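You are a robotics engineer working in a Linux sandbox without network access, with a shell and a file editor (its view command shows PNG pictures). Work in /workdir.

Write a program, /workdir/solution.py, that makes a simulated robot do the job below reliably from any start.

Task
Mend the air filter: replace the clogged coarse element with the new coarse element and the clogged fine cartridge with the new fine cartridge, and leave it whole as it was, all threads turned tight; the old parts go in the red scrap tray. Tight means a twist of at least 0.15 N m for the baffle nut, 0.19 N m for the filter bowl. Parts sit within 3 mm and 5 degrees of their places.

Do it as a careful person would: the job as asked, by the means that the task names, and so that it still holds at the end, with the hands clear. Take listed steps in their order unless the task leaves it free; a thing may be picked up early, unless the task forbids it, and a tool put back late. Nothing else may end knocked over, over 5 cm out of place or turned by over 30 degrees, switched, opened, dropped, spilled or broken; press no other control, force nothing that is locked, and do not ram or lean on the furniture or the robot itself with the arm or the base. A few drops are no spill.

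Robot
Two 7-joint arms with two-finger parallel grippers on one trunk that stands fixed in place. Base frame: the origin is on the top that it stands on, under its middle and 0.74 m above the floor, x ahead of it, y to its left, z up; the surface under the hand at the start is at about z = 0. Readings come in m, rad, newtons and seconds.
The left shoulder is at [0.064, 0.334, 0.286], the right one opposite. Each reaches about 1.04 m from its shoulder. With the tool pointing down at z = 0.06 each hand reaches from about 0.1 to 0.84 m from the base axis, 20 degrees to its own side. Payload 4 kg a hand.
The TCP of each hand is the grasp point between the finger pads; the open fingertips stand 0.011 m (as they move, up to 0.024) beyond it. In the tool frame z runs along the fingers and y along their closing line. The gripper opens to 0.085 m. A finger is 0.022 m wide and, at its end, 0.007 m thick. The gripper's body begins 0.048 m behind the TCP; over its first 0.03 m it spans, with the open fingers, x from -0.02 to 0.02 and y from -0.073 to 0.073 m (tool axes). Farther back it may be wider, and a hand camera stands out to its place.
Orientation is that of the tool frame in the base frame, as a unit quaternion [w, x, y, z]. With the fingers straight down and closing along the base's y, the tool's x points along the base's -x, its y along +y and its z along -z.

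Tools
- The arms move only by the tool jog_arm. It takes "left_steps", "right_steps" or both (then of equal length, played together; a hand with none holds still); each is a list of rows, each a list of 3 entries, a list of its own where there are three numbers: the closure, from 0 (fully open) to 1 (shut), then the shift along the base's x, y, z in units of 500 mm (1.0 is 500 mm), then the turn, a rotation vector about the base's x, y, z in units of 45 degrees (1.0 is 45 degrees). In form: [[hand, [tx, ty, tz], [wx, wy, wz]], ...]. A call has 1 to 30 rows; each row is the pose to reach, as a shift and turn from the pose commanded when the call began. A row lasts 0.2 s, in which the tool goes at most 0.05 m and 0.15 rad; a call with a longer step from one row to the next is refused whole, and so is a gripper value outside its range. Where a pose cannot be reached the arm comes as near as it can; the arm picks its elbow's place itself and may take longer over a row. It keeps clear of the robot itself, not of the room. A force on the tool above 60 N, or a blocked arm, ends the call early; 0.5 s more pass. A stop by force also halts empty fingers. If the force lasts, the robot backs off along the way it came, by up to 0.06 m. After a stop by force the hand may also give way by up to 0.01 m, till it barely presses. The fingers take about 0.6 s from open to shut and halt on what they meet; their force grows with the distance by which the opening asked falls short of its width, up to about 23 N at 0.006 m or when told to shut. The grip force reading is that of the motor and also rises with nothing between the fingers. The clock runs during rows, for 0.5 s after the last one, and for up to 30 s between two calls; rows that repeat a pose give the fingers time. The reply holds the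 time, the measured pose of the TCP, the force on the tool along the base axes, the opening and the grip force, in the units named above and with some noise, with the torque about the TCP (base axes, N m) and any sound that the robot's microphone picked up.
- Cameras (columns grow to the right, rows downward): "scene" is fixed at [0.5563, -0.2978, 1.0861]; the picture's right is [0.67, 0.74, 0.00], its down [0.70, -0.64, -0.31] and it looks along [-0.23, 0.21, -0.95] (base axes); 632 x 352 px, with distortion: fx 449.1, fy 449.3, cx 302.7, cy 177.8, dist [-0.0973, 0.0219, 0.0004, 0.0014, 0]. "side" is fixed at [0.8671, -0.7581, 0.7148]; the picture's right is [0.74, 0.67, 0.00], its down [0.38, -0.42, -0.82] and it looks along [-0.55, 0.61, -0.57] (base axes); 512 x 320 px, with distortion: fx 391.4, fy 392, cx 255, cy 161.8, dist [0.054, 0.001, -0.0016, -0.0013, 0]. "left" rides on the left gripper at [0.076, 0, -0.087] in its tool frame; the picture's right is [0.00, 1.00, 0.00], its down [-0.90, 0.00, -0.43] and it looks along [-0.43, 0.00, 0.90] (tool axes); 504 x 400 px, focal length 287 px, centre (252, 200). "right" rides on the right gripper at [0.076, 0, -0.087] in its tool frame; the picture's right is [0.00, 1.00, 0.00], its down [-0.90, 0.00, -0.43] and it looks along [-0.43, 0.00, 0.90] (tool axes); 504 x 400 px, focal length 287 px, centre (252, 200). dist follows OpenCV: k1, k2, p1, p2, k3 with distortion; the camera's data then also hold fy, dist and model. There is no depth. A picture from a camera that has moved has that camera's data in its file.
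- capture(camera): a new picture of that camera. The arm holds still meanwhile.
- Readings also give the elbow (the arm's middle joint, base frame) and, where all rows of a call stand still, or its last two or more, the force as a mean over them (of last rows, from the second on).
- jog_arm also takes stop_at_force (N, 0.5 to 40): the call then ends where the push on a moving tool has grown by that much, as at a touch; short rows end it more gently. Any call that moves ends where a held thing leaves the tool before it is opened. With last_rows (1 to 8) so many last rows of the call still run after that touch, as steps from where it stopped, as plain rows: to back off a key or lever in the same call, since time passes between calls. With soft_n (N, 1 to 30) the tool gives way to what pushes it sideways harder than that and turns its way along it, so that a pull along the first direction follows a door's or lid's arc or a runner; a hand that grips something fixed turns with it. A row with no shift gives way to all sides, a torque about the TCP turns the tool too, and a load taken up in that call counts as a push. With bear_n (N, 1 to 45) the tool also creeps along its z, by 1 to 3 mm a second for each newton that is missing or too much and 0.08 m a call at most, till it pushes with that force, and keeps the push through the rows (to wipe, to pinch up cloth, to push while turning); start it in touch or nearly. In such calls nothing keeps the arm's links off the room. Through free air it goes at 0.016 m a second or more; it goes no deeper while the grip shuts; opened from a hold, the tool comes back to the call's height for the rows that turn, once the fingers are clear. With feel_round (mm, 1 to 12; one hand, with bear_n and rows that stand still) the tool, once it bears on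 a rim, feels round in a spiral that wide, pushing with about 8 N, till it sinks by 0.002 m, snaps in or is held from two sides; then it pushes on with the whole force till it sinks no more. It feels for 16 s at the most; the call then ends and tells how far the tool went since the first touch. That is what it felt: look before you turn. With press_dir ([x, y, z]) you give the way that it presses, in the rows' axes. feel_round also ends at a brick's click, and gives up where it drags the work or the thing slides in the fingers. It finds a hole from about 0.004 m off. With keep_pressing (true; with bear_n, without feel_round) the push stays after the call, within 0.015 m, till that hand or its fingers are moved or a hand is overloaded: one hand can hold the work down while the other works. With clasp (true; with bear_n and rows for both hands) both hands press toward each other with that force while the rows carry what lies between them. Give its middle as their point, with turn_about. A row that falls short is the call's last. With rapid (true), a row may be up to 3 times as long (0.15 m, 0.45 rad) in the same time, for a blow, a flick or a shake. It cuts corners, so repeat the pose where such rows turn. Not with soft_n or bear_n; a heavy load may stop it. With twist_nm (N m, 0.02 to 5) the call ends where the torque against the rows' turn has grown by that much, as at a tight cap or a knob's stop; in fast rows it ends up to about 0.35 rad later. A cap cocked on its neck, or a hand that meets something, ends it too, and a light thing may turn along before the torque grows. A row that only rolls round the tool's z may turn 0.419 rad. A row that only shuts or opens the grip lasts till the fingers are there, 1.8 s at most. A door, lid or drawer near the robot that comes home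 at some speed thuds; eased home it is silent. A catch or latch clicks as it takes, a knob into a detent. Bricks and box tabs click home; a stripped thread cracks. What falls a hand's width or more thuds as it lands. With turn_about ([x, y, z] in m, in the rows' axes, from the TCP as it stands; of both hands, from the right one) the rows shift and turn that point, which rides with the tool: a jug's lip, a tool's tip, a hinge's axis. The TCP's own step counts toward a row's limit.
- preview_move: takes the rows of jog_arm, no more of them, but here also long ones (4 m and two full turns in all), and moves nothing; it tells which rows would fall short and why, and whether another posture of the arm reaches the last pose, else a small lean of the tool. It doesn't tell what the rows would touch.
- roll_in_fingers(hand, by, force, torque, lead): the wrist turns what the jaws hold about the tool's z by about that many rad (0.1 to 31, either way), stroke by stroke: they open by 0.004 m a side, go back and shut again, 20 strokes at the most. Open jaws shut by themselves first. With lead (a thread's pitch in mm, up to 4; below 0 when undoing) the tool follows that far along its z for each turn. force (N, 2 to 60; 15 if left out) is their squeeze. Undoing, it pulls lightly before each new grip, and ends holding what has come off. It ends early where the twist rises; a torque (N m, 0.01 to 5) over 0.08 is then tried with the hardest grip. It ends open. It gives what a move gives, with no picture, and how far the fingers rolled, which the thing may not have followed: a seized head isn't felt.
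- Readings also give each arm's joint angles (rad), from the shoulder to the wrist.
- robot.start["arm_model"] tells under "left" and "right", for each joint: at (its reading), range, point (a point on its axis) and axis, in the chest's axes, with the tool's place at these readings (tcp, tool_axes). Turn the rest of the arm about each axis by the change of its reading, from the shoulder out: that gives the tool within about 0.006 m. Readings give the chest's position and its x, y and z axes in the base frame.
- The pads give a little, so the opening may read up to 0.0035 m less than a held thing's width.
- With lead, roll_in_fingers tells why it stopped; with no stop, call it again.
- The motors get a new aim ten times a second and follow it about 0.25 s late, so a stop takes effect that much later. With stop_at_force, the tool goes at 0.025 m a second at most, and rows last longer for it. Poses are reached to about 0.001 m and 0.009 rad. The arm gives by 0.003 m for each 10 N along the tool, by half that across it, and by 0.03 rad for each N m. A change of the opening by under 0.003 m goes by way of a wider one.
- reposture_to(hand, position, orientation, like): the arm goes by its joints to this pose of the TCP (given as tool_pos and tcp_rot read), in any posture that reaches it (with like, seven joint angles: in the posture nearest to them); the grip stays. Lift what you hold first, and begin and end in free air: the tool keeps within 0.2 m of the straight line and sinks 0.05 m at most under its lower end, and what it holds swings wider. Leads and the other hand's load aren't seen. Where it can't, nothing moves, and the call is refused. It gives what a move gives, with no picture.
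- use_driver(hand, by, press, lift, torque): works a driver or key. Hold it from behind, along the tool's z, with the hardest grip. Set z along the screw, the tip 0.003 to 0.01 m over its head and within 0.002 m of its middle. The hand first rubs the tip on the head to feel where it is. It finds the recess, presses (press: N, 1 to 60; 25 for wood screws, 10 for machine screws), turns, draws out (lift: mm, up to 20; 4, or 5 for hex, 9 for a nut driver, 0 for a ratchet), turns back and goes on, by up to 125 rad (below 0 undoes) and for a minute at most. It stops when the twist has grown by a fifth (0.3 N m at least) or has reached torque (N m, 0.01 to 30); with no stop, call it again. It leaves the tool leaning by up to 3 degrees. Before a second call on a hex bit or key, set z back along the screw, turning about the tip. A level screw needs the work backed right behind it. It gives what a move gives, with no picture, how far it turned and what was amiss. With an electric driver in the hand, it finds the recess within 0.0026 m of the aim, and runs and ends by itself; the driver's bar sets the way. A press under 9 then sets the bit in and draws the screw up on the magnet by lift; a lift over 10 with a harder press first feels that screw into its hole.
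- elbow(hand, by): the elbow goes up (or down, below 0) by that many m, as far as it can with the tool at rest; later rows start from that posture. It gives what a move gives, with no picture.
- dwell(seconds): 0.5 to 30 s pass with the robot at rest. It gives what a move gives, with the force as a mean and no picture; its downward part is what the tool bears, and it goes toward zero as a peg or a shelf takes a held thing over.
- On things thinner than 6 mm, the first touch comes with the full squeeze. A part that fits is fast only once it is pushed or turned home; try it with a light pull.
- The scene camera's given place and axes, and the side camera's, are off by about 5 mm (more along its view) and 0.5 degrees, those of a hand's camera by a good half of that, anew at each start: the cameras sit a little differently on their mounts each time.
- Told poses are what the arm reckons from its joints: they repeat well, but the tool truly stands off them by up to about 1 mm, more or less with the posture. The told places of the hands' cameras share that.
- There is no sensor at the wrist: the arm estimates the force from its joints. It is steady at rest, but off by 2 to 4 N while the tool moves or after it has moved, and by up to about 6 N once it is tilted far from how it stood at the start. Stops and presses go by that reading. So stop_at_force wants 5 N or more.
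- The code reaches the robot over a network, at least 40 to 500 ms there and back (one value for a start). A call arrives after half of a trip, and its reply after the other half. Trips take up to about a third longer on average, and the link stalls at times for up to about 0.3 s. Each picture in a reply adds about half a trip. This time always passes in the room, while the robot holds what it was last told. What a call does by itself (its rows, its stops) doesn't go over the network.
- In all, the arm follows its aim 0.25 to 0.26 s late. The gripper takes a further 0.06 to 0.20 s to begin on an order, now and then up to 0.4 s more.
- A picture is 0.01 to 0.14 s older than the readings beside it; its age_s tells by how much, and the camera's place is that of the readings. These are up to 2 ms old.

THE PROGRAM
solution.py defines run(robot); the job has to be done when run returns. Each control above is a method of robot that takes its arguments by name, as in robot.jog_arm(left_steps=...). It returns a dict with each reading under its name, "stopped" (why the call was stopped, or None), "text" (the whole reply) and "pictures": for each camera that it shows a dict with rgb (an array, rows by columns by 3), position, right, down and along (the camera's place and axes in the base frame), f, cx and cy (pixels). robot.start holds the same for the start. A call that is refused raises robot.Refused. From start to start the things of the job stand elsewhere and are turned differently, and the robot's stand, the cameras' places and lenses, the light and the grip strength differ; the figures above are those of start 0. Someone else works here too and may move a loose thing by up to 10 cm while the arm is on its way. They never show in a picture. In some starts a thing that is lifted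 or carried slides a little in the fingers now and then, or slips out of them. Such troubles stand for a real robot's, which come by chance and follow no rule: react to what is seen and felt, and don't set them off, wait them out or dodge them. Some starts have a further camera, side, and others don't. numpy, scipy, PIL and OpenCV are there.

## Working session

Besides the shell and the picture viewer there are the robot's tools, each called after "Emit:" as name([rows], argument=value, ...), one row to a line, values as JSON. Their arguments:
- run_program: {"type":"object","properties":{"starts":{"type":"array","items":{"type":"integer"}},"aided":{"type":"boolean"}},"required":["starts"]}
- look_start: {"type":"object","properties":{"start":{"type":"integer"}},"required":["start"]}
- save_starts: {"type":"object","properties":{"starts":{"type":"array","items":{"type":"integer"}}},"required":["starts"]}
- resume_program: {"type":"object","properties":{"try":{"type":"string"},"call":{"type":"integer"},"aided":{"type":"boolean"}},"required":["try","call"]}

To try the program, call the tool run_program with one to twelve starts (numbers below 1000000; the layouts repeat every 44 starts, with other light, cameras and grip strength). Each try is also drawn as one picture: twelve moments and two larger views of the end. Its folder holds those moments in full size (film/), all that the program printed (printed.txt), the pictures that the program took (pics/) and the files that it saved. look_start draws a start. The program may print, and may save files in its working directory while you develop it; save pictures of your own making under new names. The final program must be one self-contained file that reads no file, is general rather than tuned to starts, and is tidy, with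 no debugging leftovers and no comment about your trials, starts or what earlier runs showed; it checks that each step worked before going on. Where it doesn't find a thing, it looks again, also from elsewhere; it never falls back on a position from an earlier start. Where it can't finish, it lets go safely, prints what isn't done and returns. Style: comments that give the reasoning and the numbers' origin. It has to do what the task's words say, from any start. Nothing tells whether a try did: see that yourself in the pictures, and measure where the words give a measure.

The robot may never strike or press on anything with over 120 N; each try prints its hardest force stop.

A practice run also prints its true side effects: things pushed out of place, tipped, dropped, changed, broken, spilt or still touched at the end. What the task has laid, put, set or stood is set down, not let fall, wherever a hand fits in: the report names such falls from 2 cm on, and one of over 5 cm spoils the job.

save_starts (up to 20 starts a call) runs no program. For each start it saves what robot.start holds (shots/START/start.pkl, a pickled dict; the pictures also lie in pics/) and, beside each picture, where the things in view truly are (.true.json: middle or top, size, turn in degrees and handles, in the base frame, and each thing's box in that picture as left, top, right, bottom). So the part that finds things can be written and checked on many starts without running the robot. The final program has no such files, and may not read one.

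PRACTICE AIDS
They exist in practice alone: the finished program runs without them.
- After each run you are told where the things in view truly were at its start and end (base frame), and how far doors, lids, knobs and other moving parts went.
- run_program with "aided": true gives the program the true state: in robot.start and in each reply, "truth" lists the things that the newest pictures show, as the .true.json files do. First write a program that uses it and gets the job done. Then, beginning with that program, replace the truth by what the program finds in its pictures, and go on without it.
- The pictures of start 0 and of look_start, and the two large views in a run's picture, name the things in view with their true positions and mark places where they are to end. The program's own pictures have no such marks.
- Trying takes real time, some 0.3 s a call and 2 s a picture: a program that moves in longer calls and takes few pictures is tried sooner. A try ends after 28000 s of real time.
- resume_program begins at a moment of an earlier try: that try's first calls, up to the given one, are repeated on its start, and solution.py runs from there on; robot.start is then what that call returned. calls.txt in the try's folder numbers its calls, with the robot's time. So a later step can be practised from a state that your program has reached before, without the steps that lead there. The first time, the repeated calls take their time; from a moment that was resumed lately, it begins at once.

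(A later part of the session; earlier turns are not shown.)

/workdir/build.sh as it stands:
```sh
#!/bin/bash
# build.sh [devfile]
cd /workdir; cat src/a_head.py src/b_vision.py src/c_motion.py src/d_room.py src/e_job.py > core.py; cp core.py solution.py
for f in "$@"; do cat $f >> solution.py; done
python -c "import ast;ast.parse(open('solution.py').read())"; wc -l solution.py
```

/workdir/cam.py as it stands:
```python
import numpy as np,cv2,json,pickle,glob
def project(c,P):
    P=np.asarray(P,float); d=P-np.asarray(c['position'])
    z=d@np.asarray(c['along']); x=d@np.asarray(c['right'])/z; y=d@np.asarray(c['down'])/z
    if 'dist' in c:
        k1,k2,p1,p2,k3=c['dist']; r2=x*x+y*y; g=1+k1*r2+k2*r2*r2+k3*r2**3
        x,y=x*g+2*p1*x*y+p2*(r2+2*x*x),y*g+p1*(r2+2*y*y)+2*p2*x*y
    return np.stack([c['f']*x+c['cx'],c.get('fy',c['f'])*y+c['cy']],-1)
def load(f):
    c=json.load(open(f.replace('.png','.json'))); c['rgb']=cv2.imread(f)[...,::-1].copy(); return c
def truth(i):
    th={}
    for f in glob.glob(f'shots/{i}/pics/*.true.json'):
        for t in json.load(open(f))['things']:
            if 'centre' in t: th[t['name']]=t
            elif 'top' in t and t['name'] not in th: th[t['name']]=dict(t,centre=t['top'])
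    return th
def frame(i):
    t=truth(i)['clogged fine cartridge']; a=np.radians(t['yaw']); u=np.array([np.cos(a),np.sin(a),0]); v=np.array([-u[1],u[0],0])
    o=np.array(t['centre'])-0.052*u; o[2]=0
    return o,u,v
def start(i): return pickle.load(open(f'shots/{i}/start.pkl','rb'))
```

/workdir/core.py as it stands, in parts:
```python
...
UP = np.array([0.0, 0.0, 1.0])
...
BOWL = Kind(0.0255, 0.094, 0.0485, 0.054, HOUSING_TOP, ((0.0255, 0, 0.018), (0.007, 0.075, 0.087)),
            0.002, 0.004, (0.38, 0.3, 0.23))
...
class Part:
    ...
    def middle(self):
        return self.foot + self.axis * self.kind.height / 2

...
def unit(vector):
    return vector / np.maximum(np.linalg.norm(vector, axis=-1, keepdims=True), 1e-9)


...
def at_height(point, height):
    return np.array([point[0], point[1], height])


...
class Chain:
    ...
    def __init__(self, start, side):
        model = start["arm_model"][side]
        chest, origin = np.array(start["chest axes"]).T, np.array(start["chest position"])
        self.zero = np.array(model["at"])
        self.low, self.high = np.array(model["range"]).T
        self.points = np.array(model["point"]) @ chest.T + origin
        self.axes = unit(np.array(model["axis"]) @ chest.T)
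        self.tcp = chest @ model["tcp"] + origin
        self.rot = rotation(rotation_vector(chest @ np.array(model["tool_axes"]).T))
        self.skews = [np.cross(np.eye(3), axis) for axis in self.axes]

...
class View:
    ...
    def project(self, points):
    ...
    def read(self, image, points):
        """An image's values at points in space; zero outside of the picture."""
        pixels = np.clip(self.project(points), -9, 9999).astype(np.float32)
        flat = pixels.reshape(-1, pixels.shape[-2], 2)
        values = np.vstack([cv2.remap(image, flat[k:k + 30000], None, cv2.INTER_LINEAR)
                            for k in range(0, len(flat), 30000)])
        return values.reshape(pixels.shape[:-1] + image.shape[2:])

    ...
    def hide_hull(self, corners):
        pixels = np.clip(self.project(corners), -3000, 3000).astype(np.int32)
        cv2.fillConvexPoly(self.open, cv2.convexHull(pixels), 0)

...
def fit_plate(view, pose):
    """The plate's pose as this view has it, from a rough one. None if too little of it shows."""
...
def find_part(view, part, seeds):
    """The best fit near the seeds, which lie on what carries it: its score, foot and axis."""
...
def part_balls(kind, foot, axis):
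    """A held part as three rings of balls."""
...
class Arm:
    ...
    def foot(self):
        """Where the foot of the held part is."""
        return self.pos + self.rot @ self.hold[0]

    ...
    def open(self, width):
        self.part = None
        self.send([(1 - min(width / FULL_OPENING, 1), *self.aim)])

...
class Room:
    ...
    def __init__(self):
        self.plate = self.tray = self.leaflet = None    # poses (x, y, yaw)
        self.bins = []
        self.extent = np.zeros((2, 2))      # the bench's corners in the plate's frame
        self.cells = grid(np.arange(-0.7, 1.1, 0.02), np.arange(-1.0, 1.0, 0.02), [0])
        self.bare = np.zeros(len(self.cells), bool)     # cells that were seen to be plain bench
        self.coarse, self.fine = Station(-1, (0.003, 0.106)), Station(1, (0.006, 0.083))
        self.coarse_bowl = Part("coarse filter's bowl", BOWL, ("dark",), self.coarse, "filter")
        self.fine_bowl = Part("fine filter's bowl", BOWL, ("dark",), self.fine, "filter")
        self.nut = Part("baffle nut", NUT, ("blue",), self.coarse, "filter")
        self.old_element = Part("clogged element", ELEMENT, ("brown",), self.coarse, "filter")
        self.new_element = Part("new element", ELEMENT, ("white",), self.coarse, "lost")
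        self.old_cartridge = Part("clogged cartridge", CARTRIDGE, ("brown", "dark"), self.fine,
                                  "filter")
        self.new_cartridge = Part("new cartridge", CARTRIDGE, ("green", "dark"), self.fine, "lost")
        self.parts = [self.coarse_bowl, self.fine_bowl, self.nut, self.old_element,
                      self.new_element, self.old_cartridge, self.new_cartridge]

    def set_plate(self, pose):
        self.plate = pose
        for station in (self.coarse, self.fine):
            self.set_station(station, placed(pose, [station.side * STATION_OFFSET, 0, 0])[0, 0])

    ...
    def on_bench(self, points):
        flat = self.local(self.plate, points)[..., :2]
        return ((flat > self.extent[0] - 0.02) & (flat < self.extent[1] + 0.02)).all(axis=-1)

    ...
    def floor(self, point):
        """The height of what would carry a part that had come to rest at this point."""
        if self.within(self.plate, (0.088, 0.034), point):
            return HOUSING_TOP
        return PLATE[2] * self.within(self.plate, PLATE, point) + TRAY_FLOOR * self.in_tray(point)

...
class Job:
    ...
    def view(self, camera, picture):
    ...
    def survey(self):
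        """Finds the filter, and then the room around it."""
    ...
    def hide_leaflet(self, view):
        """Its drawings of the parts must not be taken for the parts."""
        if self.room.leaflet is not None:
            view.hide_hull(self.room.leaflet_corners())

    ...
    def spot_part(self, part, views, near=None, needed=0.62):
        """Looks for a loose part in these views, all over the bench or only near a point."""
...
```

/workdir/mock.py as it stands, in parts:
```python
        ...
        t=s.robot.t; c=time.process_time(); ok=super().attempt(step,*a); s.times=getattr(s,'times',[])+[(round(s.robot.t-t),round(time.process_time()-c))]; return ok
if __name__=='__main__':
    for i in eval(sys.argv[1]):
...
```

Emit:
run_program(starts=[1002,1003,1008,1013,1022,1027,1030,1036], aided=true)

```text
start 1002: the program ran to its end; ended at 445 s after 189 calls; force stops 0; side effects: fl baffle on the floor; fl coarse old was dropped, not set down; picture: runs/024_start1002/film.png
truly, at the start (base frame, m): new coarse element middle [0.484, -0.198, 0.017], turned 151.0 degrees; new fine cartridge middle [0.41, 0.038, 0.028], turned -19.0 degrees; baffle nut middle [0.318, -0.1, 0.102], turned 0.0 degrees; filter bowl middle [0.318, -0.1, 0.109], turned 0.0 degrees; filter bowl middle [0.422, -0.1, 0.109], turned 0.0 degrees; clogged coarse element middle [0.318, -0.1, 0.079], turned 0.0 degrees; clogged fine cartridge middle [0.422, -0.1, 0.09], turned 0.0 degrees; red scrap tray top [0.63, -0.095, 0.004], turned 0.0 degrees; filter leaflet middle [0.372, 0.241, 0.133], turned 15.0 degrees; red scrap tray middle [0.63, -0.095, 0.018], turned 0.0 degrees
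truly, at the end (base frame, m): new coarse element middle [0.171, 0.04, 0.013], turned -164.0 degrees; new fine cartridge middle [0.412, 0.046, 0.014], turned -15.0 degrees; baffle nut middle [0.71, -1.054, -0.724], turned -136.0 degrees; filter bowl middle [0.36, -0.261, 0.047], turned -46.0 degrees; filter bowl middle [0.521, 0.088, 0.025], turned -2.0 degrees; clogged coarse element middle [0.537, -0.292, 0.013], turned -72.0 degrees; clogged fine cartridge middle [0.718, -0.26, 0.014], turned -84.0 degrees; red scrap tray top [0.63, -0.095, 0.004], turned 0.0 degrees; filter leaflet middle [0.372, 0.241, 0.133], turned 15.0 degrees; red scrap tray middle [0.63, -0.095, 0.018], turned 0.0 degrees
t 445 calls 189

start 1003: the program crashed; ended at 352 s after 121 calls; force stops 0; side effects: fl coarse is still touched; fl fine old was dropped, not set down; picture: runs/024_start1003/film.png
truly, at the start (base frame, m): new coarse element middle [0.104, -0.239, 0.017], turned 150.0 degrees; new fine cartridge middle [0.205, -0.066, 0.028], turned -69.0 degrees; baffle nut middle [0.318, -0.1, 0.102], turned 0.0 degrees; filter bowl middle [0.318, -0.1, 0.109], turned 0.0 degrees; filter bowl middle [0.422, -0.1, 0.109], turned 0.0 degrees; clogged coarse element middle [0.318, -0.1, 0.079], turned 0.0 degrees; clogged fine cartridge middle [0.422, -0.1, 0.09], turned 0.0 degrees; red scrap tray top [0.63, -0.095, 0.004], turned 0.0 degrees; filter leaflet middle [0.388, 0.12, 0.133], turned -3.0 degrees; red scrap tray middle [0.63, -0.095, 0.018], turned 0.0 degrees
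truly, at the end (base frame, m): new coarse element middle [0.102, -0.238, 0.077], turned 149.0 degrees; new fine cartridge middle [0.205, -0.066, 0.028], turned -69.0 degrees; baffle nut middle [0.491, -0.31, 0.007], turned -94.0 degrees; filter bowl middle [0.361, -0.259, 0.047], turned 31.0 degrees; filter bowl middle [-0.005, 0.084, 0.025], turned -115.0 degrees; clogged coarse element middle [0.582, -0.279, 0.013], turned -75.0 degrees; clogged fine cartridge middle [0.643, -0.389, 0.014], turned -28.0 degrees; red scrap tray top [0.63, -0.095, 0.004], turned 0.0 degrees; filter leaflet middle [0.388, 0.12, 0.133], turned -3.0 degrees
Traceback (most recent call last):
  File "solution.py", line 1931, in run
    CJob(spy).run(); print('t', round(spy.t), 'calls', spy.n)
    ~~~~~~~~~~~~~^^
  File "solution.py", line 1912, in run
    elif p.name.startswith('new') and p.place == 'bench': s.toss(s.fetch(p, s.planner.any_first, r.coarse.arm))
                                                          ~~~~~~^^^^^^^^^^^^^^^^^^^^^^^^^^^^^^^^^^^^^^^^^^^^^^^
  File "solution.py", line 1869, in toss
    reach = s.planner.aside(arm, part, arm.hold, arm); s.travel(reach)
                                                       ~~~~~~~~^^^^^^^
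  File "solution.py", line 1402, in travel
    arm = reach.arm
          ^^^^^^^^^
AttributeError: 'NoneType' object has no attribute 'arm'

start 1008: the program ran to its end; ended at 526 s after 207 calls; force stops 0; side effects: fl fine old was dropped, not set down; fl coarse old was dropped, not set down; picture: runs/024_start1008/film.png
truly, at the start (base frame, m): new coarse element middle [0.2, 0.283, 0.017], turned -175.0 degrees; new fine cartridge middle [0.27, 0.276, 0.028], turned 64.0 degrees; baffle nut middle [0.2, 0.082, 0.102], turned -90.0 degrees; filter bowl middle [0.2, 0.082, 0.109], turned -90.0 degrees; filter bowl middle [0.2, -0.022, 0.109], turned -90.0 degrees; clogged coarse element middle [0.2, 0.082, 0.079], turned -90.0 degrees; clogged fine cartridge middle [0.2, -0.022, 0.09], turned -90.0 degrees; red scrap tray top [0.205, -0.23, 0.004], turned -90.0 degrees; filter leaflet middle [0.474, 0.154, 0.133], turned -77.0 degrees; parts bin middle [0.6, 0.49, 0.063], turned -87.0 degrees; red scrap tray middle [0.205, -0.23, 0.018], turned -90.0 degrees
truly, at the end (base frame, m): new coarse element middle [0.51, -0.176, 0.013], turned 104.0 degrees; new fine cartridge middle [0.21, 0.265, 0.028], turned 64.0 degrees; baffle nut middle [0.384, -0.314, 0.007], turned -141.0 degrees; filter bowl middle [0.042, 0.159, 0.047], turned -33.0 degrees; filter bowl middle [0.323, -0.083, 0.025], turned 78.0 degrees; clogged coarse element middle [0.294, -0.293, 0.013], turned -17.0 degrees; clogged fine cartridge middle [0.334, -0.242, 0.014], turned 134.0 degrees; red scrap tray top [0.205, -0.23, 0.004], turned -90.0 degrees; filter leaflet middle [0.474, 0.154, 0.133], turned -77.0 degrees
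t 525 calls 207

start 1013: the program ran to its end; ended at 524 s after 223 calls; force stops 0; side effects: fl coarse old was dropped, not set down; picture: runs/024_start1013/film.png
truly, at the start (base frame, m): new coarse element middle [0.09, 0.148, 0.017], turned -34.0 degrees; new fine cartridge middle [0.107, 0.258, 0.028], turned 112.0 degrees; baffle nut middle [0.2, -0.018, 0.102], turned -90.0 degrees; filter bowl middle [0.2, -0.018, 0.109], turned -90.0 degrees; filter bowl middle [0.2, -0.122, 0.109], turned -90.0 degrees; clogged coarse element middle [0.2, -0.018, 0.079], turned -90.0 degrees; clogged fine cartridge middle [0.2, -0.122, 0.09], turned -90.0 degrees; red scrap tray top [0.205, -0.33, 0.004], turned -90.0 degrees; filter leaflet middle [0.488, -0.097, 0.133], turned -87.0 degrees; red scrap tray middle [0.205, -0.33, 0.018], turned -90.0 degrees
truly, at the end (base frame, m): new coarse element middle [0.299, 0.109, 0.017], turned -52.0 degrees; new fine cartridge middle [0.107, 0.258, 0.028], turned 112.0 degrees; baffle nut middle [0.052, -0.095, 0.007], turned 109.0 degrees; filter bowl middle [0.349, 0.224, 0.047], turned -18.0 degrees; filter bowl middle [-0.024, -0.205, 0.047], turned 175.0 degrees; clogged coarse element middle [0.347, 0.31, 0.013], turned -20.0 degrees; clogged fine cartridge middle [0.311, -0.147, 0.014], turned -4.0 degrees; red scrap tray top [0.205, -0.33, 0.004], turned -90.0 degrees
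Setback: the coarse filter's bowl slipped out of the fingers
t 523 calls 223

start 1022: the program ran to its end; ended at 522 s after 206 calls; force stops 0; side effects: fl fine old was dropped, not set down; picture: runs/024_start1022/film.png
truly, at the start (base frame, m): new coarse element middle [0.105, 0.089, 0.017], turned -35.0 degrees; new fine cartridge middle [0.002, 0.146, 0.028], turned 89.0 degrees; baffle nut middle [0.2, 0.082, 0.102], turned -90.0 degrees; filter bowl middle [0.2, 0.082, 0.109], turned -90.0 degrees; filter bowl middle [0.2, -0.022, 0.109], turned -90.0 degrees; clogged fine cartridge middle [0.2, -0.022, 0.09], turned -90.0 degrees; red scrap tray top [0.205, -0.23, 0.004], turned -90.0 degrees; filter leaflet middle [0.49, -0.062, 0.133], turned -102.0 degrees; parts bin middle [0.6, 0.49, 0.063], turned -87.0 degrees; red scrap tray middle [0.205, -0.23, 0.018], turned -90.0 degrees
truly, at the end (base frame, m): new coarse element middle [0.277, 0.06, 0.017], turned -73.0 degrees; new fine cartridge middle [0.058, 0.187, 0.014], turned 132.0 degrees; baffle nut middle [0.196, 0.387, 0.007], turned 129.0 degrees; filter bowl middle [0.34, 0.2, 0.047], turned -57.0 degrees; filter bowl middle [0.363, -0.395, 0.047], turned -124.0 degrees; clogged coarse element middle [0.197, 0.292, 0.013], turned -152.0 degrees; clogged fine cartridge middle [0.444, -0.425, 0.014], turned 112.0 degrees; red scrap tray top [0.205, -0.23, 0.004], turned -90.0 degrees
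t 522 calls 206

start 1027: the program ran to its end; ended at 584 s after 221 calls; force stops 0; side effects: fl fine old was dropped, not set down; picture: runs/024_start1027/film.png
truly, at the start (base frame, m): new coarse element middle [0.229, 0.331, 0.017], turned 14.0 degrees; new fine cartridge middle [0.097, 0.096, 0.028], turned -141.0 degrees; baffle nut middle [0.2, 0.132, 0.102], turned -90.0 degrees; filter bowl middle [0.2, 0.132, 0.109], turned -90.0 degrees; filter bowl middle [0.2, 0.028, 0.109], turned -90.0 degrees; clogged coarse element middle [0.2, 0.132, 0.079], turned -90.0 degrees; clogged fine cartridge middle [0.2, 0.028, 0.09], turned -90.0 degrees; red scrap tray top [0.205, -0.18, 0.004], turned -90.0 degrees; filter leaflet middle [0.499, 0.182, 0.133], turned -86.0 degrees; parts bin middle [0.6, 0.54, 0.063], turned -87.0 degrees; red scrap tray middle [0.205, -0.18, 0.018], turned -90.0 degrees
truly, at the end (base frame, m): new coarse element middle [-0.027, 0.195, 0.013], turned -28.0 degrees; new fine cartridge middle [0.415, -0.297, 0.014], turned 66.0 degrees; baffle nut middle [0.38, -0.046, 0.007], turned -134.0 degrees; filter bowl middle [0.36, 0.141, 0.047], turned -58.0 degrees; filter bowl middle [0.45, -0.169, 0.025], turned 2.0 degrees; clogged coarse element middle [0.12, 0.148, 0.013], turned -90.0 degrees; clogged fine cartridge middle [0.452, -0.109, 0.014], turned 71.0 degrees; red scrap tray top [0.205, -0.18, 0.004], turned -90.0 degrees; parts bin middle [0.6, 0.54, 0.063], turned -87.0 degrees; red scrap tray middle [0.205, -0.18, 0.018], turned -90.0 degrees
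t 583 calls 221

start 1030: the program ran to its end; ended at 527 s after 206 calls; force stops 0; side effects: fl fine old was dropped, not set down; picture: runs/024_start1030/film.png
truly, at the start (base frame, m): new coarse element middle [0.379, -0.149, 0.017], turned 79.0 degrees; new fine cartridge middle [0.104, 0.184, 0.028], turned -83.0 degrees; baffle nut middle [0.2, -0.118, 0.102], turned -90.0 degrees; filter bowl middle [0.2, -0.118, 0.109], turned -90.0 degrees; filter bowl middle [0.2, -0.222, 0.109], turned -90.0 degrees; clogged coarse element middle [0.2, -0.118, 0.079], turned -90.0 degrees; clogged fine cartridge middle [0.2, -0.222, 0.09], turned -90.0 degrees; red scrap tray top [0.205, -0.43, 0.004], turned -90.0 degrees; filter leaflet middle [0.524, -0.088, 0.133], turned -95.0 degrees; red scrap tray middle [0.205, -0.43, 0.018], turned -90.0 degrees
truly, at the end (base frame, m): new coarse element middle [0.358, -0.155, 0.013], turned 20.0 degrees; new fine cartridge middle [0.379, -0.096, 0.028], turned -146.0 degrees; baffle nut middle [0.04, -0.162, 0.007], turned -123.0 degrees; filter bowl middle [0.2, 0.06, 0.047], turned -35.0 degrees; filter bowl middle [0.308, 0.196, 0.025], turned -59.0 degrees; clogged coarse element middle [0.283, 0.062, 0.017], turned -73.0 degrees; clogged fine cartridge middle [0.262, -0.019, 0.014], turned -94.0 degrees; red scrap tray top [0.205, -0.43, 0.004], turned -90.0 degrees; filter leaflet middle [0.524, -0.088, 0.133], turned -95.0 degrees
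t 526 calls 206

start 1036: the program ran to its end; ended at 586 s after 212 calls; force stops 0; side effects: none; picture: runs/024_start1036/film.png
truly, at the start (base frame, m): new coarse element middle [0.183, 0.238, 0.017], turned 71.0 degrees; new fine cartridge middle [0.054, 0.128, 0.028], turned 41.0 degrees; baffle nut middle [0.2, 0.082, 0.102], turned -90.0 degrees; filter bowl middle [0.2, 0.082, 0.109], turned -90.0 degrees; filter bowl middle [0.2, -0.022, 0.109], turned -90.0 degrees; clogged coarse element middle [0.2, 0.082, 0.079], turned -90.0 degrees; clogged fine cartridge middle [0.2, -0.022, 0.09], turned -90.0 degrees; red scrap tray top [0.205, -0.23, 0.004], turned -90.0 degrees; filter leaflet middle [0.455, 0.067, 0.133], turned -69.0 degrees; parts bin middle [0.6, 0.49, 0.063], turned -87.0 degrees; red scrap tray middle [0.205, -0.23, 0.018], turned -90.0 degrees
truly, at the end (base frame, m): new coarse element middle [-0.062, 0.231, 0.017], turned 125.0 degrees; new fine cartridge middle [0.043, 0.162, 0.014], turned 51.0 degrees; baffle nut middle [0.546, -0.264, 0.016], turned -90.0 degrees; filter bowl middle [0.4, -0.28, 0.047], turned -121.0 degrees; filter bowl middle [0.397, -0.462, 0.047], turned -151.0 degrees; clogged coarse element middle [0.483, -0.353, 0.013], turned 119.0 degrees; clogged fine cartridge middle [0.648, -0.381, 0.014], turned 89.0 degrees; red scrap tray top [0.205, -0.23, 0.004], turned -90.0 degrees; filter leaflet middle [0.455, 0.067, 0.133], turned -69.0 degrees; red scrap tray middle [0.205, -0.23, 0.018], turned -90.0 degrees
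t 585 calls 212
```

```bash
cd /workdir && grep -H SETBACK runs/024*/log.txt | cut -c1-170; grep -B4 -A2 "SETBACK" runs/023_start6/log.txt | cut -c1-200; python3 - <<'EOF'
import json,glob
for d in sorted(glob.glob('runs/02[34]_*')):
    D=json.load(open(d+'/data.json')); P=[p for p in sorted(glob.glob(d+'/pics/*.png')) if '/000_' not in p]
    print(d,len(D),len(P))
import cam
for i in range(44):
    T=cam.truth(i)
    if 'parts bin' in T:
        o,u,v=cam.frame(i); b=T['parts bin']; c=b['centre']-o; print(i,round(c@u,3),round(c@v,3),b['size'],end=' | ')
EOF
```

```text
runs/024_start1008/log.txt:SETBACK the fingers shut to 0.000 m, not on the new element
runs/024_start1013/log.txt:SETBACK the coarse filter's bowl slipped out of the fingers
runs/024_start1013/log.txt:SETBACK the left hand fell short of [0.282 0.135 0.2  ]
runs/024_start1013/log.txt:SETBACK the new cartridge is nowhere to be seen
runs/024_start1027/log.txt:SETBACK the right arm has no free way to [0.11 0.1  0.16]
runs/024_start1027/log.txt:SETBACK the right arm has no free way to [0.06 0.22 0.3 ]
runs/024_start1030/log.txt:SETBACK the fingers shut to 0.000 m, not on the new element
144  394.6 look<toss<_run_code<_run_module_as_main capture {'camera': 'scene'}
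145  394.6 look<toss<_run_code<_run_module_as_main capture {'camera': 'side'}
146  400.6 drive<go<make_way<travel r p(-0.0017 -0.1216 0.3654) y-2.07 tl0.096 o0.0596 F(0 -0 -1) T-0.11 q3 -0.38 q7 -0.50 n21
147  403.1 drive<go<make_way<travel r p(-0.0391 -0.1909 0.3730) y-1.68 tl0.077 o0.0596 F(-1 -2 -1) T-0.06 q3 -0.42 q7 -0.27 n13 STOP stopped in row 6 (right hand): the arm was blocked (forearm on some
SETBACK stopped in row 6 (right hand): the arm was blocked (forearm on something outside); the commanded pose is now the measured one
148  408.2 drive<go<make_way<travel l p(0.2496 0.7049 0.4395) y-0.43 tl0.004 o0.0851 F(-0 -1 -1) T0.08 q3 -0.41 q7 -1.71 n21
149  409.8 drive<go<make_way<travel l p(0.3572 0.6264 0.4394) y-0.75 tl0.006 o0.0851 F(-2 0 -0) T0.11 q3 -0.50 q7 -1.74 n4
runs/023_start39 73 73
runs/023_start6 50 50
runs/024_start1002 47 47
runs/024_start1003 17 17
runs/024_start1008 52 52
runs/024_start1013 67 67
runs/024_start1022 50 50
runs/024_start1027 50 50
runs/024_start1030 52 52
runs/024_start1036 50 50
4 -0.46 0.4 [0.15, 0.235, 0.125] | 6 -0.46 0.4 [0.15, 0.235, 0.125] | 15 -0.46 0.4 [0.15, 0.235, 0.125] | 24 -0.46 0.4 [0.15, 0.235, 0.125] | 39 -0.46 0.4 [0.15, 0.235, 0.125] | 40 -0.46 0.4 [0.15, 0.235, 0.125] | 
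```

```bash
cd /workdir && cat > ds.py <<'EOF'
import json,glob,cv2,numpy as np,cam
def samples(pat='runs/02[34]_*'):
    for d in sorted(glob.glob(pat)):
        D=json.load(open(d+'/data.json')); P=[p for p in sorted(glob.glob(d+'/pics/*.png')) if '/000_' not in p]
        for e,p in zip(D,P):
            e['file']=p; e['run']=d; e['start']=int(d.split('start')[1]); e['pic']=dict(e['meta'],rgb=cv2.imread(p)[...,::-1].copy()); yield e
EOF
cat > t_crop.py <<'EOF'
import sys,ds,cv2,cam,numpy as np
names=sys.argv[1].split(','); lo,hi=float(sys.argv[2]),float(sys.argv[3]); half=float(sys.argv[4]); N=int(sys.argv[5]); out=[]
for e in ds.samples():
    for t in e['truth'] or []:
        if any(n in t['name'] for n in names) and 'centre' in t and 0<t['centre'][2]<0.05 and not any(e['held']):
            c=np.array(t['centre']); dist=np.linalg.norm(c-e['pic']['position'])
            if not lo<dist<hi or (len(sys.argv)>6 and not eval(sys.argv[6],{'tilt':t['tilt']})): continue
            px=cam.project(e['pic'],c); h,w=e['pic']['rgb'].shape[:2]
            if not(20<px[0]<w-20 and 20<px[1]<(h-20 if e['camera'] in('scene','side') else 260)): continue
            r=half*e['pic']['f']/((c-e['pic']['position'])@np.array(e['pic']['along'])); s=53/r
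            im=cv2.warpAffine(e['pic']['rgb'],np.array([[s,0,53-s*px[0]],[0,s,53-s*px[1]]]),(106,106),flags=cv2.INTER_CUBIC)[...,::-1].copy()
            cv2.putText(im,'%d %s t%d'%(e['start'],e['file'].split('/')[-1][:3],t['tilt']),(1,9),0,0.33,(0,255,255),1); out.append(im)
print(len(out)); out=[out[int(k)] for k in np.linspace(0,len(out)-1,min(N,len(out)))]
out+=[out[0]*0]*(-len(out)%12)
cv2.imwrite('v/m.png',np.vstack([np.hstack(out[k:k+12]) for k in range(0,len(out),12)]))
EOF
python3 t_crop.py "new fine" 0.1 0.36 0.04 48; cp v/m.png v/a.png;  python3 t_crop.py "clogged fine" 0.1 0.36 0.04 36; python3 -c "
import cv2,numpy as np
cv2.imwrite('v/m.png',np.vstack([cv2.imread('v/a.png'),cv2.imread('v/m.png')]))"
```

```text
59
51
```

View /workdir/v/m.png

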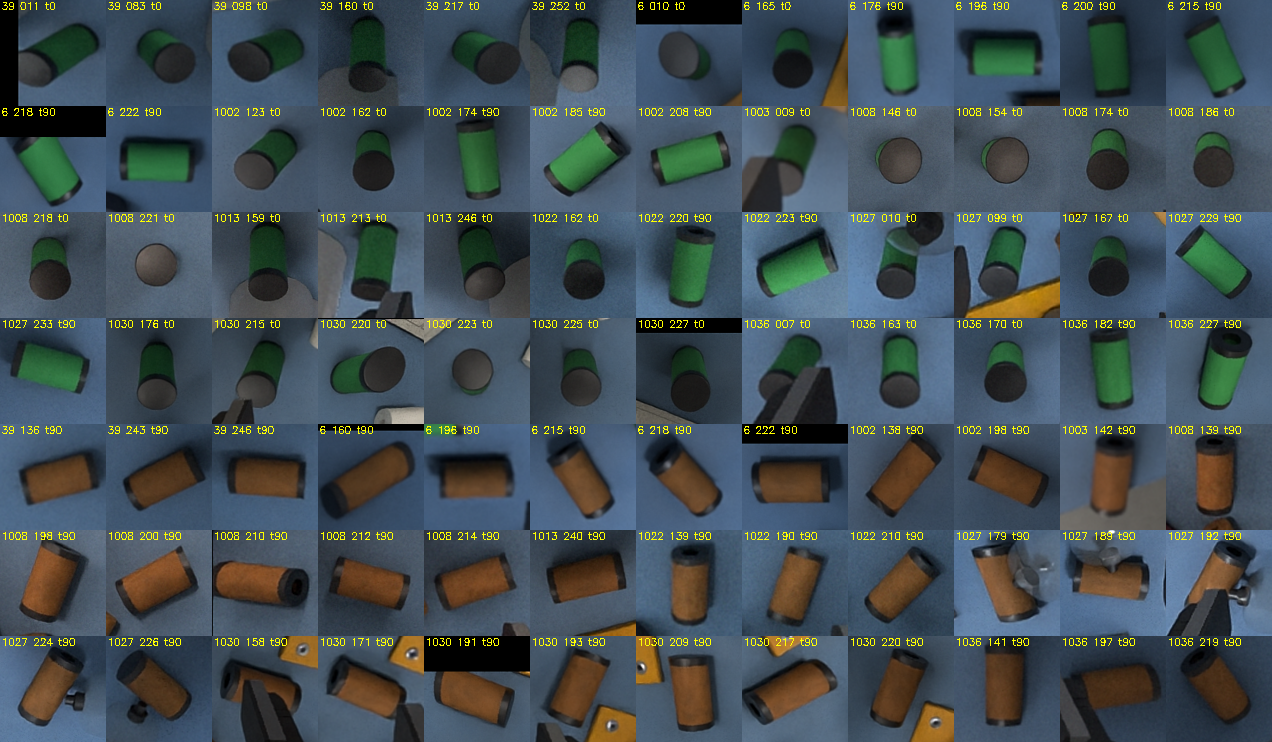

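```bash
cd /workdir && python3 t_crop.py "nut" 0.1 0.36 0.03 36; cp v/m.png v/a.png;  python3 t_crop.py "element" 0.1 0.36 0.035 36; cp v/m.png v/b.png; python3 t_crop.py "bowl" 0.1 0.36 0.07 24 "tilt<20";  cp v/m.png v/c.png; python3 t_crop.py "bowl" 0.1 0.4 0.07 24 "tilt>20"; python3 -c "
import cv2,numpy as np
cv2.imwrite('v/m.png',np.vstack([cv2.imread('v/%s.png'%n) for n in 'abcm']))"
```

```text
52
117
76
28
```

View /workdir/v/m.png

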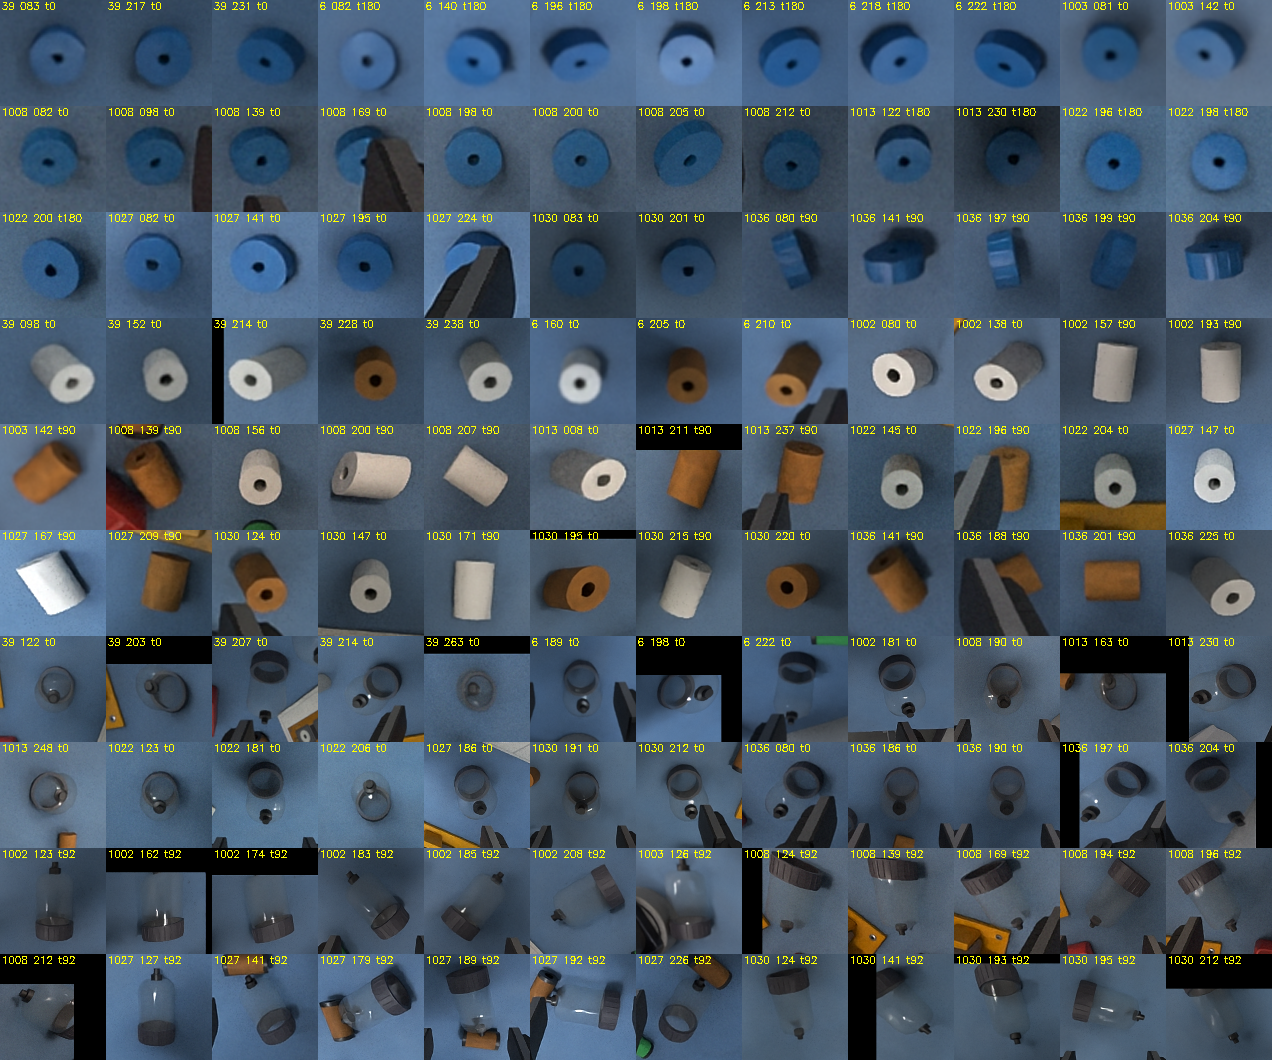

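```bash
cd /workdir && cat > vis.py <<'EOF'
import os
os.environ['OMP_NUM_THREADS']='1';os.environ['OPENBLAS_NUM_THREADS']='1'
import numpy as np, cam, ds, core, functools
from core import *
cv2.setNumThreads(1)
KEY={'new coarse element':'new_element','new fine cartridge':'new_cartridge','clogged coarse element':'old_element','clogged fine cartridge':'old_cartridge','baffle nut':'nut'}
class R:
    def __init__(s,i): s.start=cam.start(i)
@functools.lru_cache(None)
def base(lay):
    j=Job(R(lay)); j.survey(); o,u,v=cam.frame(lay); j.room.set_plate(np.r_[o[:2],np.arctan2(u[1],u[0])]); j.room.tray=np.r_[(o+0.26*u+0.005*v)[:2],j.room.plate[2]]; j.offsets={}
    return j
def axis_of(t,view=None):
    return None
def setup(e):
    j=base(e['start']%44); j.arms[0].readings.update(e['readings']); r=j.room; out=[]
    for p in r.parts: p.place='lost'; p.misses.clear()
    bowls=[r.coarse_bowl,r.fine_bowl]
    for t in e['truth'] or []:
        if 'centre' not in t or not(t['name'] in KEY or t['name']=='filter bowl'): continue
        p=getattr(r,KEY[t['name']]) if t['name'] in KEY else bowls.pop(0)
        c=np.array(t['centre']); a=np.radians(t['yaw'])
        p.axis=UP.copy() if abs(t['tilt']-90)>45 else np.array([np.cos(a),np.sin(a),0]); p.foot=c-p.axis*p.kind.height/2
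        p.place='bench' if 0<c[2]<0.055 else 'filter' if c[2]>0 else 'lost'
        if p.place=='bench': out.append((p,t))
    return j,out
def shown(view,p):
    b=part_balls(p.kind,p.foot,p.axis)[:,:3]; return view.read(view.open,b[None]).mean()
EOF
cat > t_col.py <<'EOF'
from vis import *
S={}
for e in ds.samples():
    if any(e['held']) or e['camera'] in('scene','side'): continue
    j,ps=setup(e); v=j.view(e['camera'],e['pic'])
    red,green,blue=np.moveaxis(v.logs,2,0); red,blue=red-green,blue-green
    paint=(blue-red>0.28)&(blue>0.06)&(green>3.6)
    if paint.sum()<500: continue
    S.setdefault('paint share',[]).append([paint.mean(),np.median((blue-red)[paint]),np.median(green[paint])])
    F=np.dstack([red-np.median(red[paint])-0.26,blue-np.median(blue[paint])+0.23,v.light])
    for p,t in ps:
        if shown(v,p)<0.99 or np.linalg.norm(p.middle-v.position)>0.36: continue
        k=p.kind; up=p.upright; eye=unit(v.position-p.middle); front=unit(eye-(eye@p.axis)*p.axis)
        pts={'bench':at_height(p.middle,0)+0.045*np.cross(front,UP)}
        if k is BOWL:
            if up and eye[2]<0.95: pts['collar']=p.foot+0.009*UP+front*k.radius
            if up: pts['plug']=p.foot+0.085*UP
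        else:
            if not up or eye[2]<0.9: pts[p.name+' side '+'LU'[int(up)]]=p.middle+front*k.radius*(1 if up else 0)
            if up: pts[p.name+' top']=p.foot+k.height*UP+np.cross(front,UP)*0.008
        for n,x in pts.items(): S.setdefault(n,[]).append(v.read(F,x[None,None])[0,0])
np.set_printoptions(precision=2,suppress=True,linewidth=200)
for n,x in sorted(S.items()):
    x=np.array(x); q=lambda a:np.percentile(a,(3,50,97))
    print('%-26s %3d r'%(n,len(x)),q(x[:,0]),'b',q(x[:,1]),'cool',q(x[:,1]-x[:,0]),'sum',q(x[:,1]+x[:,0]),'L',q(x[:,2]))
EOF
./build.sh >/dev/null; time python3 t_col.py
```

```text
baffle nut side L            7 r [-0.97 -0.75 -0.51] b [0.36 0.43 0.47] cool [0.87 1.2  1.44] sum [-0.5  -0.32 -0.15] L [-0.39 -0.22  0.06]
baffle nut side U           27 r [-1.15 -0.98 -0.63] b [0.42 0.49 0.54] cool [1.07 1.48 1.65] sum [-0.66 -0.48 -0.22] L [-0.97 -0.67 -0.2 ]
baffle nut top              49 r [-0.88 -0.64 -0.29] b [0.26 0.4  0.46] cool [0.55 1.06 1.33] sum [-0.44 -0.25 -0.03] L [-0.52 -0.14  0.27]
bench                      379 r [-0.82 -0.25  0.39] b [-0.6   0.22  0.25] cool [-0.97  0.47  0.53] sum [-1.35 -0.03  0.02] L [-0.85 -0.09  0.29]
clogged cartridge side L    50 r [0.37 0.39 0.41] b [-0.58 -0.54 -0.47] cool [-0.99 -0.93 -0.84] sum [-0.2  -0.15 -0.1 ] L [-0.58 -0.3  -0.03]
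clogged element side L      40 r [0.36 0.38 0.41] b [-0.73 -0.64 -0.58] cool [-1.13 -1.02 -0.94] sum [-0.33 -0.25 -0.21] L [-0.47 -0.16  0.1 ]
clogged element side U      11 r [0.28 0.31 0.34] b [-0.59 -0.5  -0.39] cool [-0.93 -0.82 -0.67] sum [-0.27 -0.19 -0.1 ] L [-1.02 -0.88 -0.71]
clogged element top         24 r [0.05 0.36 0.41] b [-0.65 -0.57 -0.01] cool [-1.05 -0.93 -0.06] sum [-0.28 -0.22  0.04] L [-0.32 -0.06  0.08]
collar                      53 r [-0.27 -0.13 -0.01] b [0.11 0.21 0.28] cool [0.13 0.34 0.53] sum [-0.02  0.07  0.14] L [-1.47 -1.03 -0.37]
new cartridge side L        23 r [-0.85 -0.82 -0.77] b [-0.6  -0.58 -0.54] cool [0.21 0.23 0.28] sum [-1.46 -1.4  -1.32] L [-0.15  0.11  0.33]
new cartridge side U        13 r [-0.94 -0.87 -0.5 ] b [-0.56 -0.49 -0.15] cool [0.28 0.38 0.46] sum [-1.46 -1.38 -0.68] L [-0.68 -0.45 -0.  ]
new cartridge top           31 r [-0.06 -0.02  0.06] b [-0.02  0.03  0.07] cool [-0.01  0.05  0.12] sum [-0.03  0.01  0.07] L [-1.42 -0.74 -0.33]
new element side L          17 r [-0.02 -0.    0.01] b [-0.03 -0.02 -0.01] cool [-0.03 -0.01  0.01] sum [-0.04 -0.03 -0.  ] L [0.37 0.61 0.69]
new element side U          22 r [-0.09 -0.05  0.01] b [-0.    0.03  0.08] cool [-0.    0.09  0.16] sum [-0.04 -0.01  0.01] L [-0.37 -0.09  0.3 ]
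new element top             45 r [-0.04 -0.    0.02] b [-0.04 -0.02  0.02] cool [-0.05 -0.02  0.05] sum [-0.05 -0.02  0.01] L [0.3  0.55 0.79]
paint share                260 r [0.29 0.54 0.73] b [0.32 0.45 0.57] cool [-0.3  -0.09  0.18] sum [0.7  0.99 1.26] L [4.4  4.59 4.83]
plug                        71 r [-0.06 -0.02  0.04] b [0.   0.04 0.13] cool [0.01 0.05 0.16] sum [-0.03  0.03  0.12] L [-1.8  -0.98 -0.18]
real	0m36.015s
user	0m32.366s
sys	0m2.266s
```

```bash
cd /workdir && cat > t_det.py <<'EOF'
from vis import *
import sys,pickle,multiprocessing as mp
def one(e):
    if any(e['held']): return []
    j,ps=setup(e); rng=np.random.default_rng(e['k']); out=[]; v=j.view(e['camera'],e['pic']); fixed=e['camera'] in('scene','side')
    if fixed:
        fit=fit_plate(v,j.room.plate)
        if fit is not None: v.position+=at_height(j.room.plate-fit,0)
    j.hide_leaflet(v); S=list(ps)
    for p,t in S:
        d=np.linalg.norm(p.middle-v.position); sh=shown(v,p); mid=p.middle.copy(); foot,axis=p.foot.copy(),p.axis.copy()
        if sh<0.9 or not j.room.on_bench(mid) or j.room.floor(mid)>0: continue
        rec=dict(f=e['file'],name=p.name,d=d,up=p.upright,fixed=fixed)
        if not fixed and d<0.4:
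            seed=at_height(mid,0)+rng.uniform(-0.008,0.008,3)*[1,1,0]
            if p.kind is BOWL and not p.upright: seed=None
            if seed is not None:
                sc,f,a=find_part(v,p,[seed])[:3]
                out.append(dict(rec,mode='near',sc=sc,err=np.linalg.norm((f+a*p.kind.height/2-mid)[:2]) if f is not None else 1,ok=f is not None and (abs(a[2])>0.5)==p.upright))
            for q,_ in S:
                if q.kind is not p.kind or q.colours!=p.colours:
                    if np.linalg.norm(q.middle-mid)>0.1: out.append(dict(rec,mode='other',name=q.name+' at '+p.name,sc=find_part(v,q,[at_height(mid,0)])[0]))
        # global search
        p.axis=UP.copy(); p.place='lost'; p.fallen=True
        ok=j.spot_part(p,[v])
        out.append(dict(rec,mode='all',sc=float(ok),err=np.linalg.norm((p.middle-mid)[:2]) if ok else 1,ok=ok and (abs(p.axis[2])>0.5)==(axis[2]>0.5)))
        p.foot,p.axis,p.place=foot,axis,'bench'; p.fallen=False
        # phantom: the part itself is painted out
        if e['k']%2==0:
            keep=v.open.copy(); b=part_balls(p.kind,p.foot,p.axis)[:,:3]; v.hide_hull(b+1.0*(b-mid)); p.place='lost'; p.axis=UP.copy()
            ok=j.spot_part(p,[v]); out.append(dict(rec,mode='phantom',sc=float(ok),at=ok and p.middle.round(2))); v.open=keep
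            p.foot,p.axis,p.place=foot,axis,'bench'
    return out
if __name__=='__main__':
    E=list(ds.samples(sys.argv[1] if len(sys.argv)>1 else 'runs/02[34]_*'))
    with mp.Pool(2) as P: R=sum(P.map(one,E,20),[])
    pickle.dump(R,open('/tmp/R.pkl','wb')); np.set_printoptions(precision=2,suppress=True,linewidth=200)
    nm=lambda r:r['name'].replace("coarse filter's ",'').replace("fine filter's ",'')
    for n in sorted({nm(r) for r in R if r['mode']=='all'}):
        N=[r for r in R if r['mode']=='near' and nm(r)==n]; O=[r['sc'] for r in R if r['mode']=='other' and nm(r).startswith(n+' at')]
        s='%-18s near %3d sc %s err %s pose %d | other %s |'%(n,len(N),np.percentile([r['sc'] for r in N],(0,5,50)),np.percentile([1000*r['err'] for r in N],(50,90,100)).round(1),sum(not r['ok'] for r in N),np.percentile(O,(90,98,100)))
        for fx in (False,True):
            A=[r for r in R if r['mode']=='all' and nm(r)==n and r['fixed']==fx]; F=[r['sc'] for r in R if r['mode']=='phantom' and nm(r)==n and r['fixed']==fx]
            s+=' %s hit %d wrong %d of %d (pose %d) ph %d/%d |'%('fixed' if fx else 'hand',sum(r['err']<0.04 for r in A),sum(r['sc']>0 and r['err']>=0.04 for r in A),len(A),sum(r['err']<0.04 and not r['ok'] for r in A),sum(F),len(F))
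        print(s)
EOF
time python3 t_det.py
```

```text
baffle nut         near  69 sc [0.   0.36 0.81] err [   3.4    5.1 1000. ] pose 3 | other [0.   0.24 0.42] | hand hit 76 wrong 0 of 92 (pose 2) ph 4/56 | fixed hit 112 wrong 0 of 154 (pose 38) ph 8/75 |
bowl               near  87 sc [0.39 0.47 0.6 ] err [3.4 5.2 7.8] pose 0 | other [0.45 0.53 0.64] | hand hit 66 wrong 4 of 131 (pose 0) ph 0/68 | fixed hit 155 wrong 14 of 224 (pose 2) ph 2/104 |
clogged cartridge  near  55 sc [0.38 0.64 0.75] err [ 3.   5.7 13.1] pose 1 | other [0.5  0.62 0.72] | hand hit 62 wrong 1 of 70 (pose 4) ph 34/47 | fixed hit 103 wrong 0 of 112 (pose 4) ph 34/52 |
clogged element    near  76 sc [0.09 0.69 0.88] err [ 3.2  5.4 22.8] pose 1 | other [0.35 0.65 0.84] | hand hit 85 wrong 1 of 95 (pose 2) ph 8/52 | fixed hit 122 wrong 0 of 135 (pose 29) ph 11/72 |
new cartridge      near  74 sc [0.   0.52 0.81] err [   3.2    5.6 1000. ] pose 5 | other [0. 0. 0.] | hand hit 81 wrong 0 of 92 (pose 4) ph 19/44 | fixed hit 147 wrong 0 of 158 (pose 10) ph 13/80 |
new element        near  79 sc [0.58 0.75 0.92] err [3.1 5.1 7. ] pose 0 | other [0.5  0.56 0.63] | hand hit 92 wrong 0 of 93 (pose 0) ph 2/39 | fixed hit 165 wrong 2 of 171 (pose 9) ph 30/89 |
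real	6m59.381s
user	12m52.156s
sys	0m28.497s
```

```bash
cd /workdir && python3 - <<'EOF'
import pickle,collections
R=pickle.load(open('/tmp/R.pkl','rb'))
import cam,numpy as np
C=collections.Counter()
for r in R:
    if r['mode']=='phantom' and r['sc']:
        lay=int(r['f'].split('start')[1].split('/')[0])%44; o,u,v=cam.frame(lay); d=r['at']-o
        C[r['name'],r['fixed'],round(d@u/0.05)*5,round(d@v/0.05)*5,round(float(r['at'][2]),2)]+=1
for k,n in sorted(C.items()):
    if n>1: print(k,n)
EOF
cat ed.py
```

```text
('baffle nut', False, 30, 35, 0.02) 4
('baffle nut', True, -40, 0, 0.02) 3
('baffle nut', True, 30, 35, 0.02) 3
('clogged cartridge', False, -15, 5, 0.01) 6
('clogged cartridge', False, 5, 10, 0.01) 3
('clogged cartridge', False, 10, 10, 0.01) 2
('clogged cartridge', False, 20, 25, 0.01) 3
('clogged cartridge', False, 25, 15, 0.01) 3
('clogged cartridge', False, 30, 30, 0.01) 4
('clogged cartridge', False, 35, -15, 0.01) 2
('clogged cartridge', False, 40, 20, 0.01) 4
('clogged cartridge', False, 40, 45, 0.01) 3
('clogged cartridge', False, 45, 25, 0.01) 3
('clogged cartridge', True, -15, 5, 0.01) 2
('clogged cartridge', True, 10, 0, 0.02) 2
('clogged cartridge', True, 10, 10, 0.01) 12
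('clogged cartridge', True, 35, -15, 0.01) 3
('clogged cartridge', True, 40, 20, 0.01) 10
('clogged element', False, -15, 5, 0.01) 3
('clogged element', True, 10, -5, 0.02) 2
('clogged element', True, 10, 0, 0.02) 2
('clogged element', True, 40, 20, 0.02) 5
("coarse filter's bowl", True, 15, 20, 0.03) 2
('new cartridge', False, -15, -15, 0.01) 8
('new cartridge', False, 5, 15, 0.01) 3
('new cartridge', False, 35, 30, 0.01) 2
('new cartridge', False, 40, 20, 0.01) 4
('new cartridge', False, 40, 30, 0.01) 2
('new cartridge', True, -15, -15, 0.01) 6
('new cartridge', True, 5, 15, 0.01) 5
('new element', True, -50, 30, 0.01) 2
('new element', True, -45, 30, 0.01) 5
('new element', True, -45, 30, 0.02) 3
('new element', True, -40, 15, 0.01) 5
('new element', True, -25, 10, 0.01) 2
('new element', True, -10, -20, 0.02) 2
('new element', True, -10, -15, 0.02) 2
('new element', True, 10, -5, 0.02) 4
('new element', True, 10, 10, 0.01) 3
def sub(f,a,b,n=1):
    f='/workdir/src/'+{'a':'a_head','b':'b_vision','c':'c_motion','d':'d_room','e':'e_job'}[f]+'.py'
    s=open(f).read(); assert s.count(a)==n,(f,s.count(a),a); open(f,'w').write(s.replace(a,b))
```

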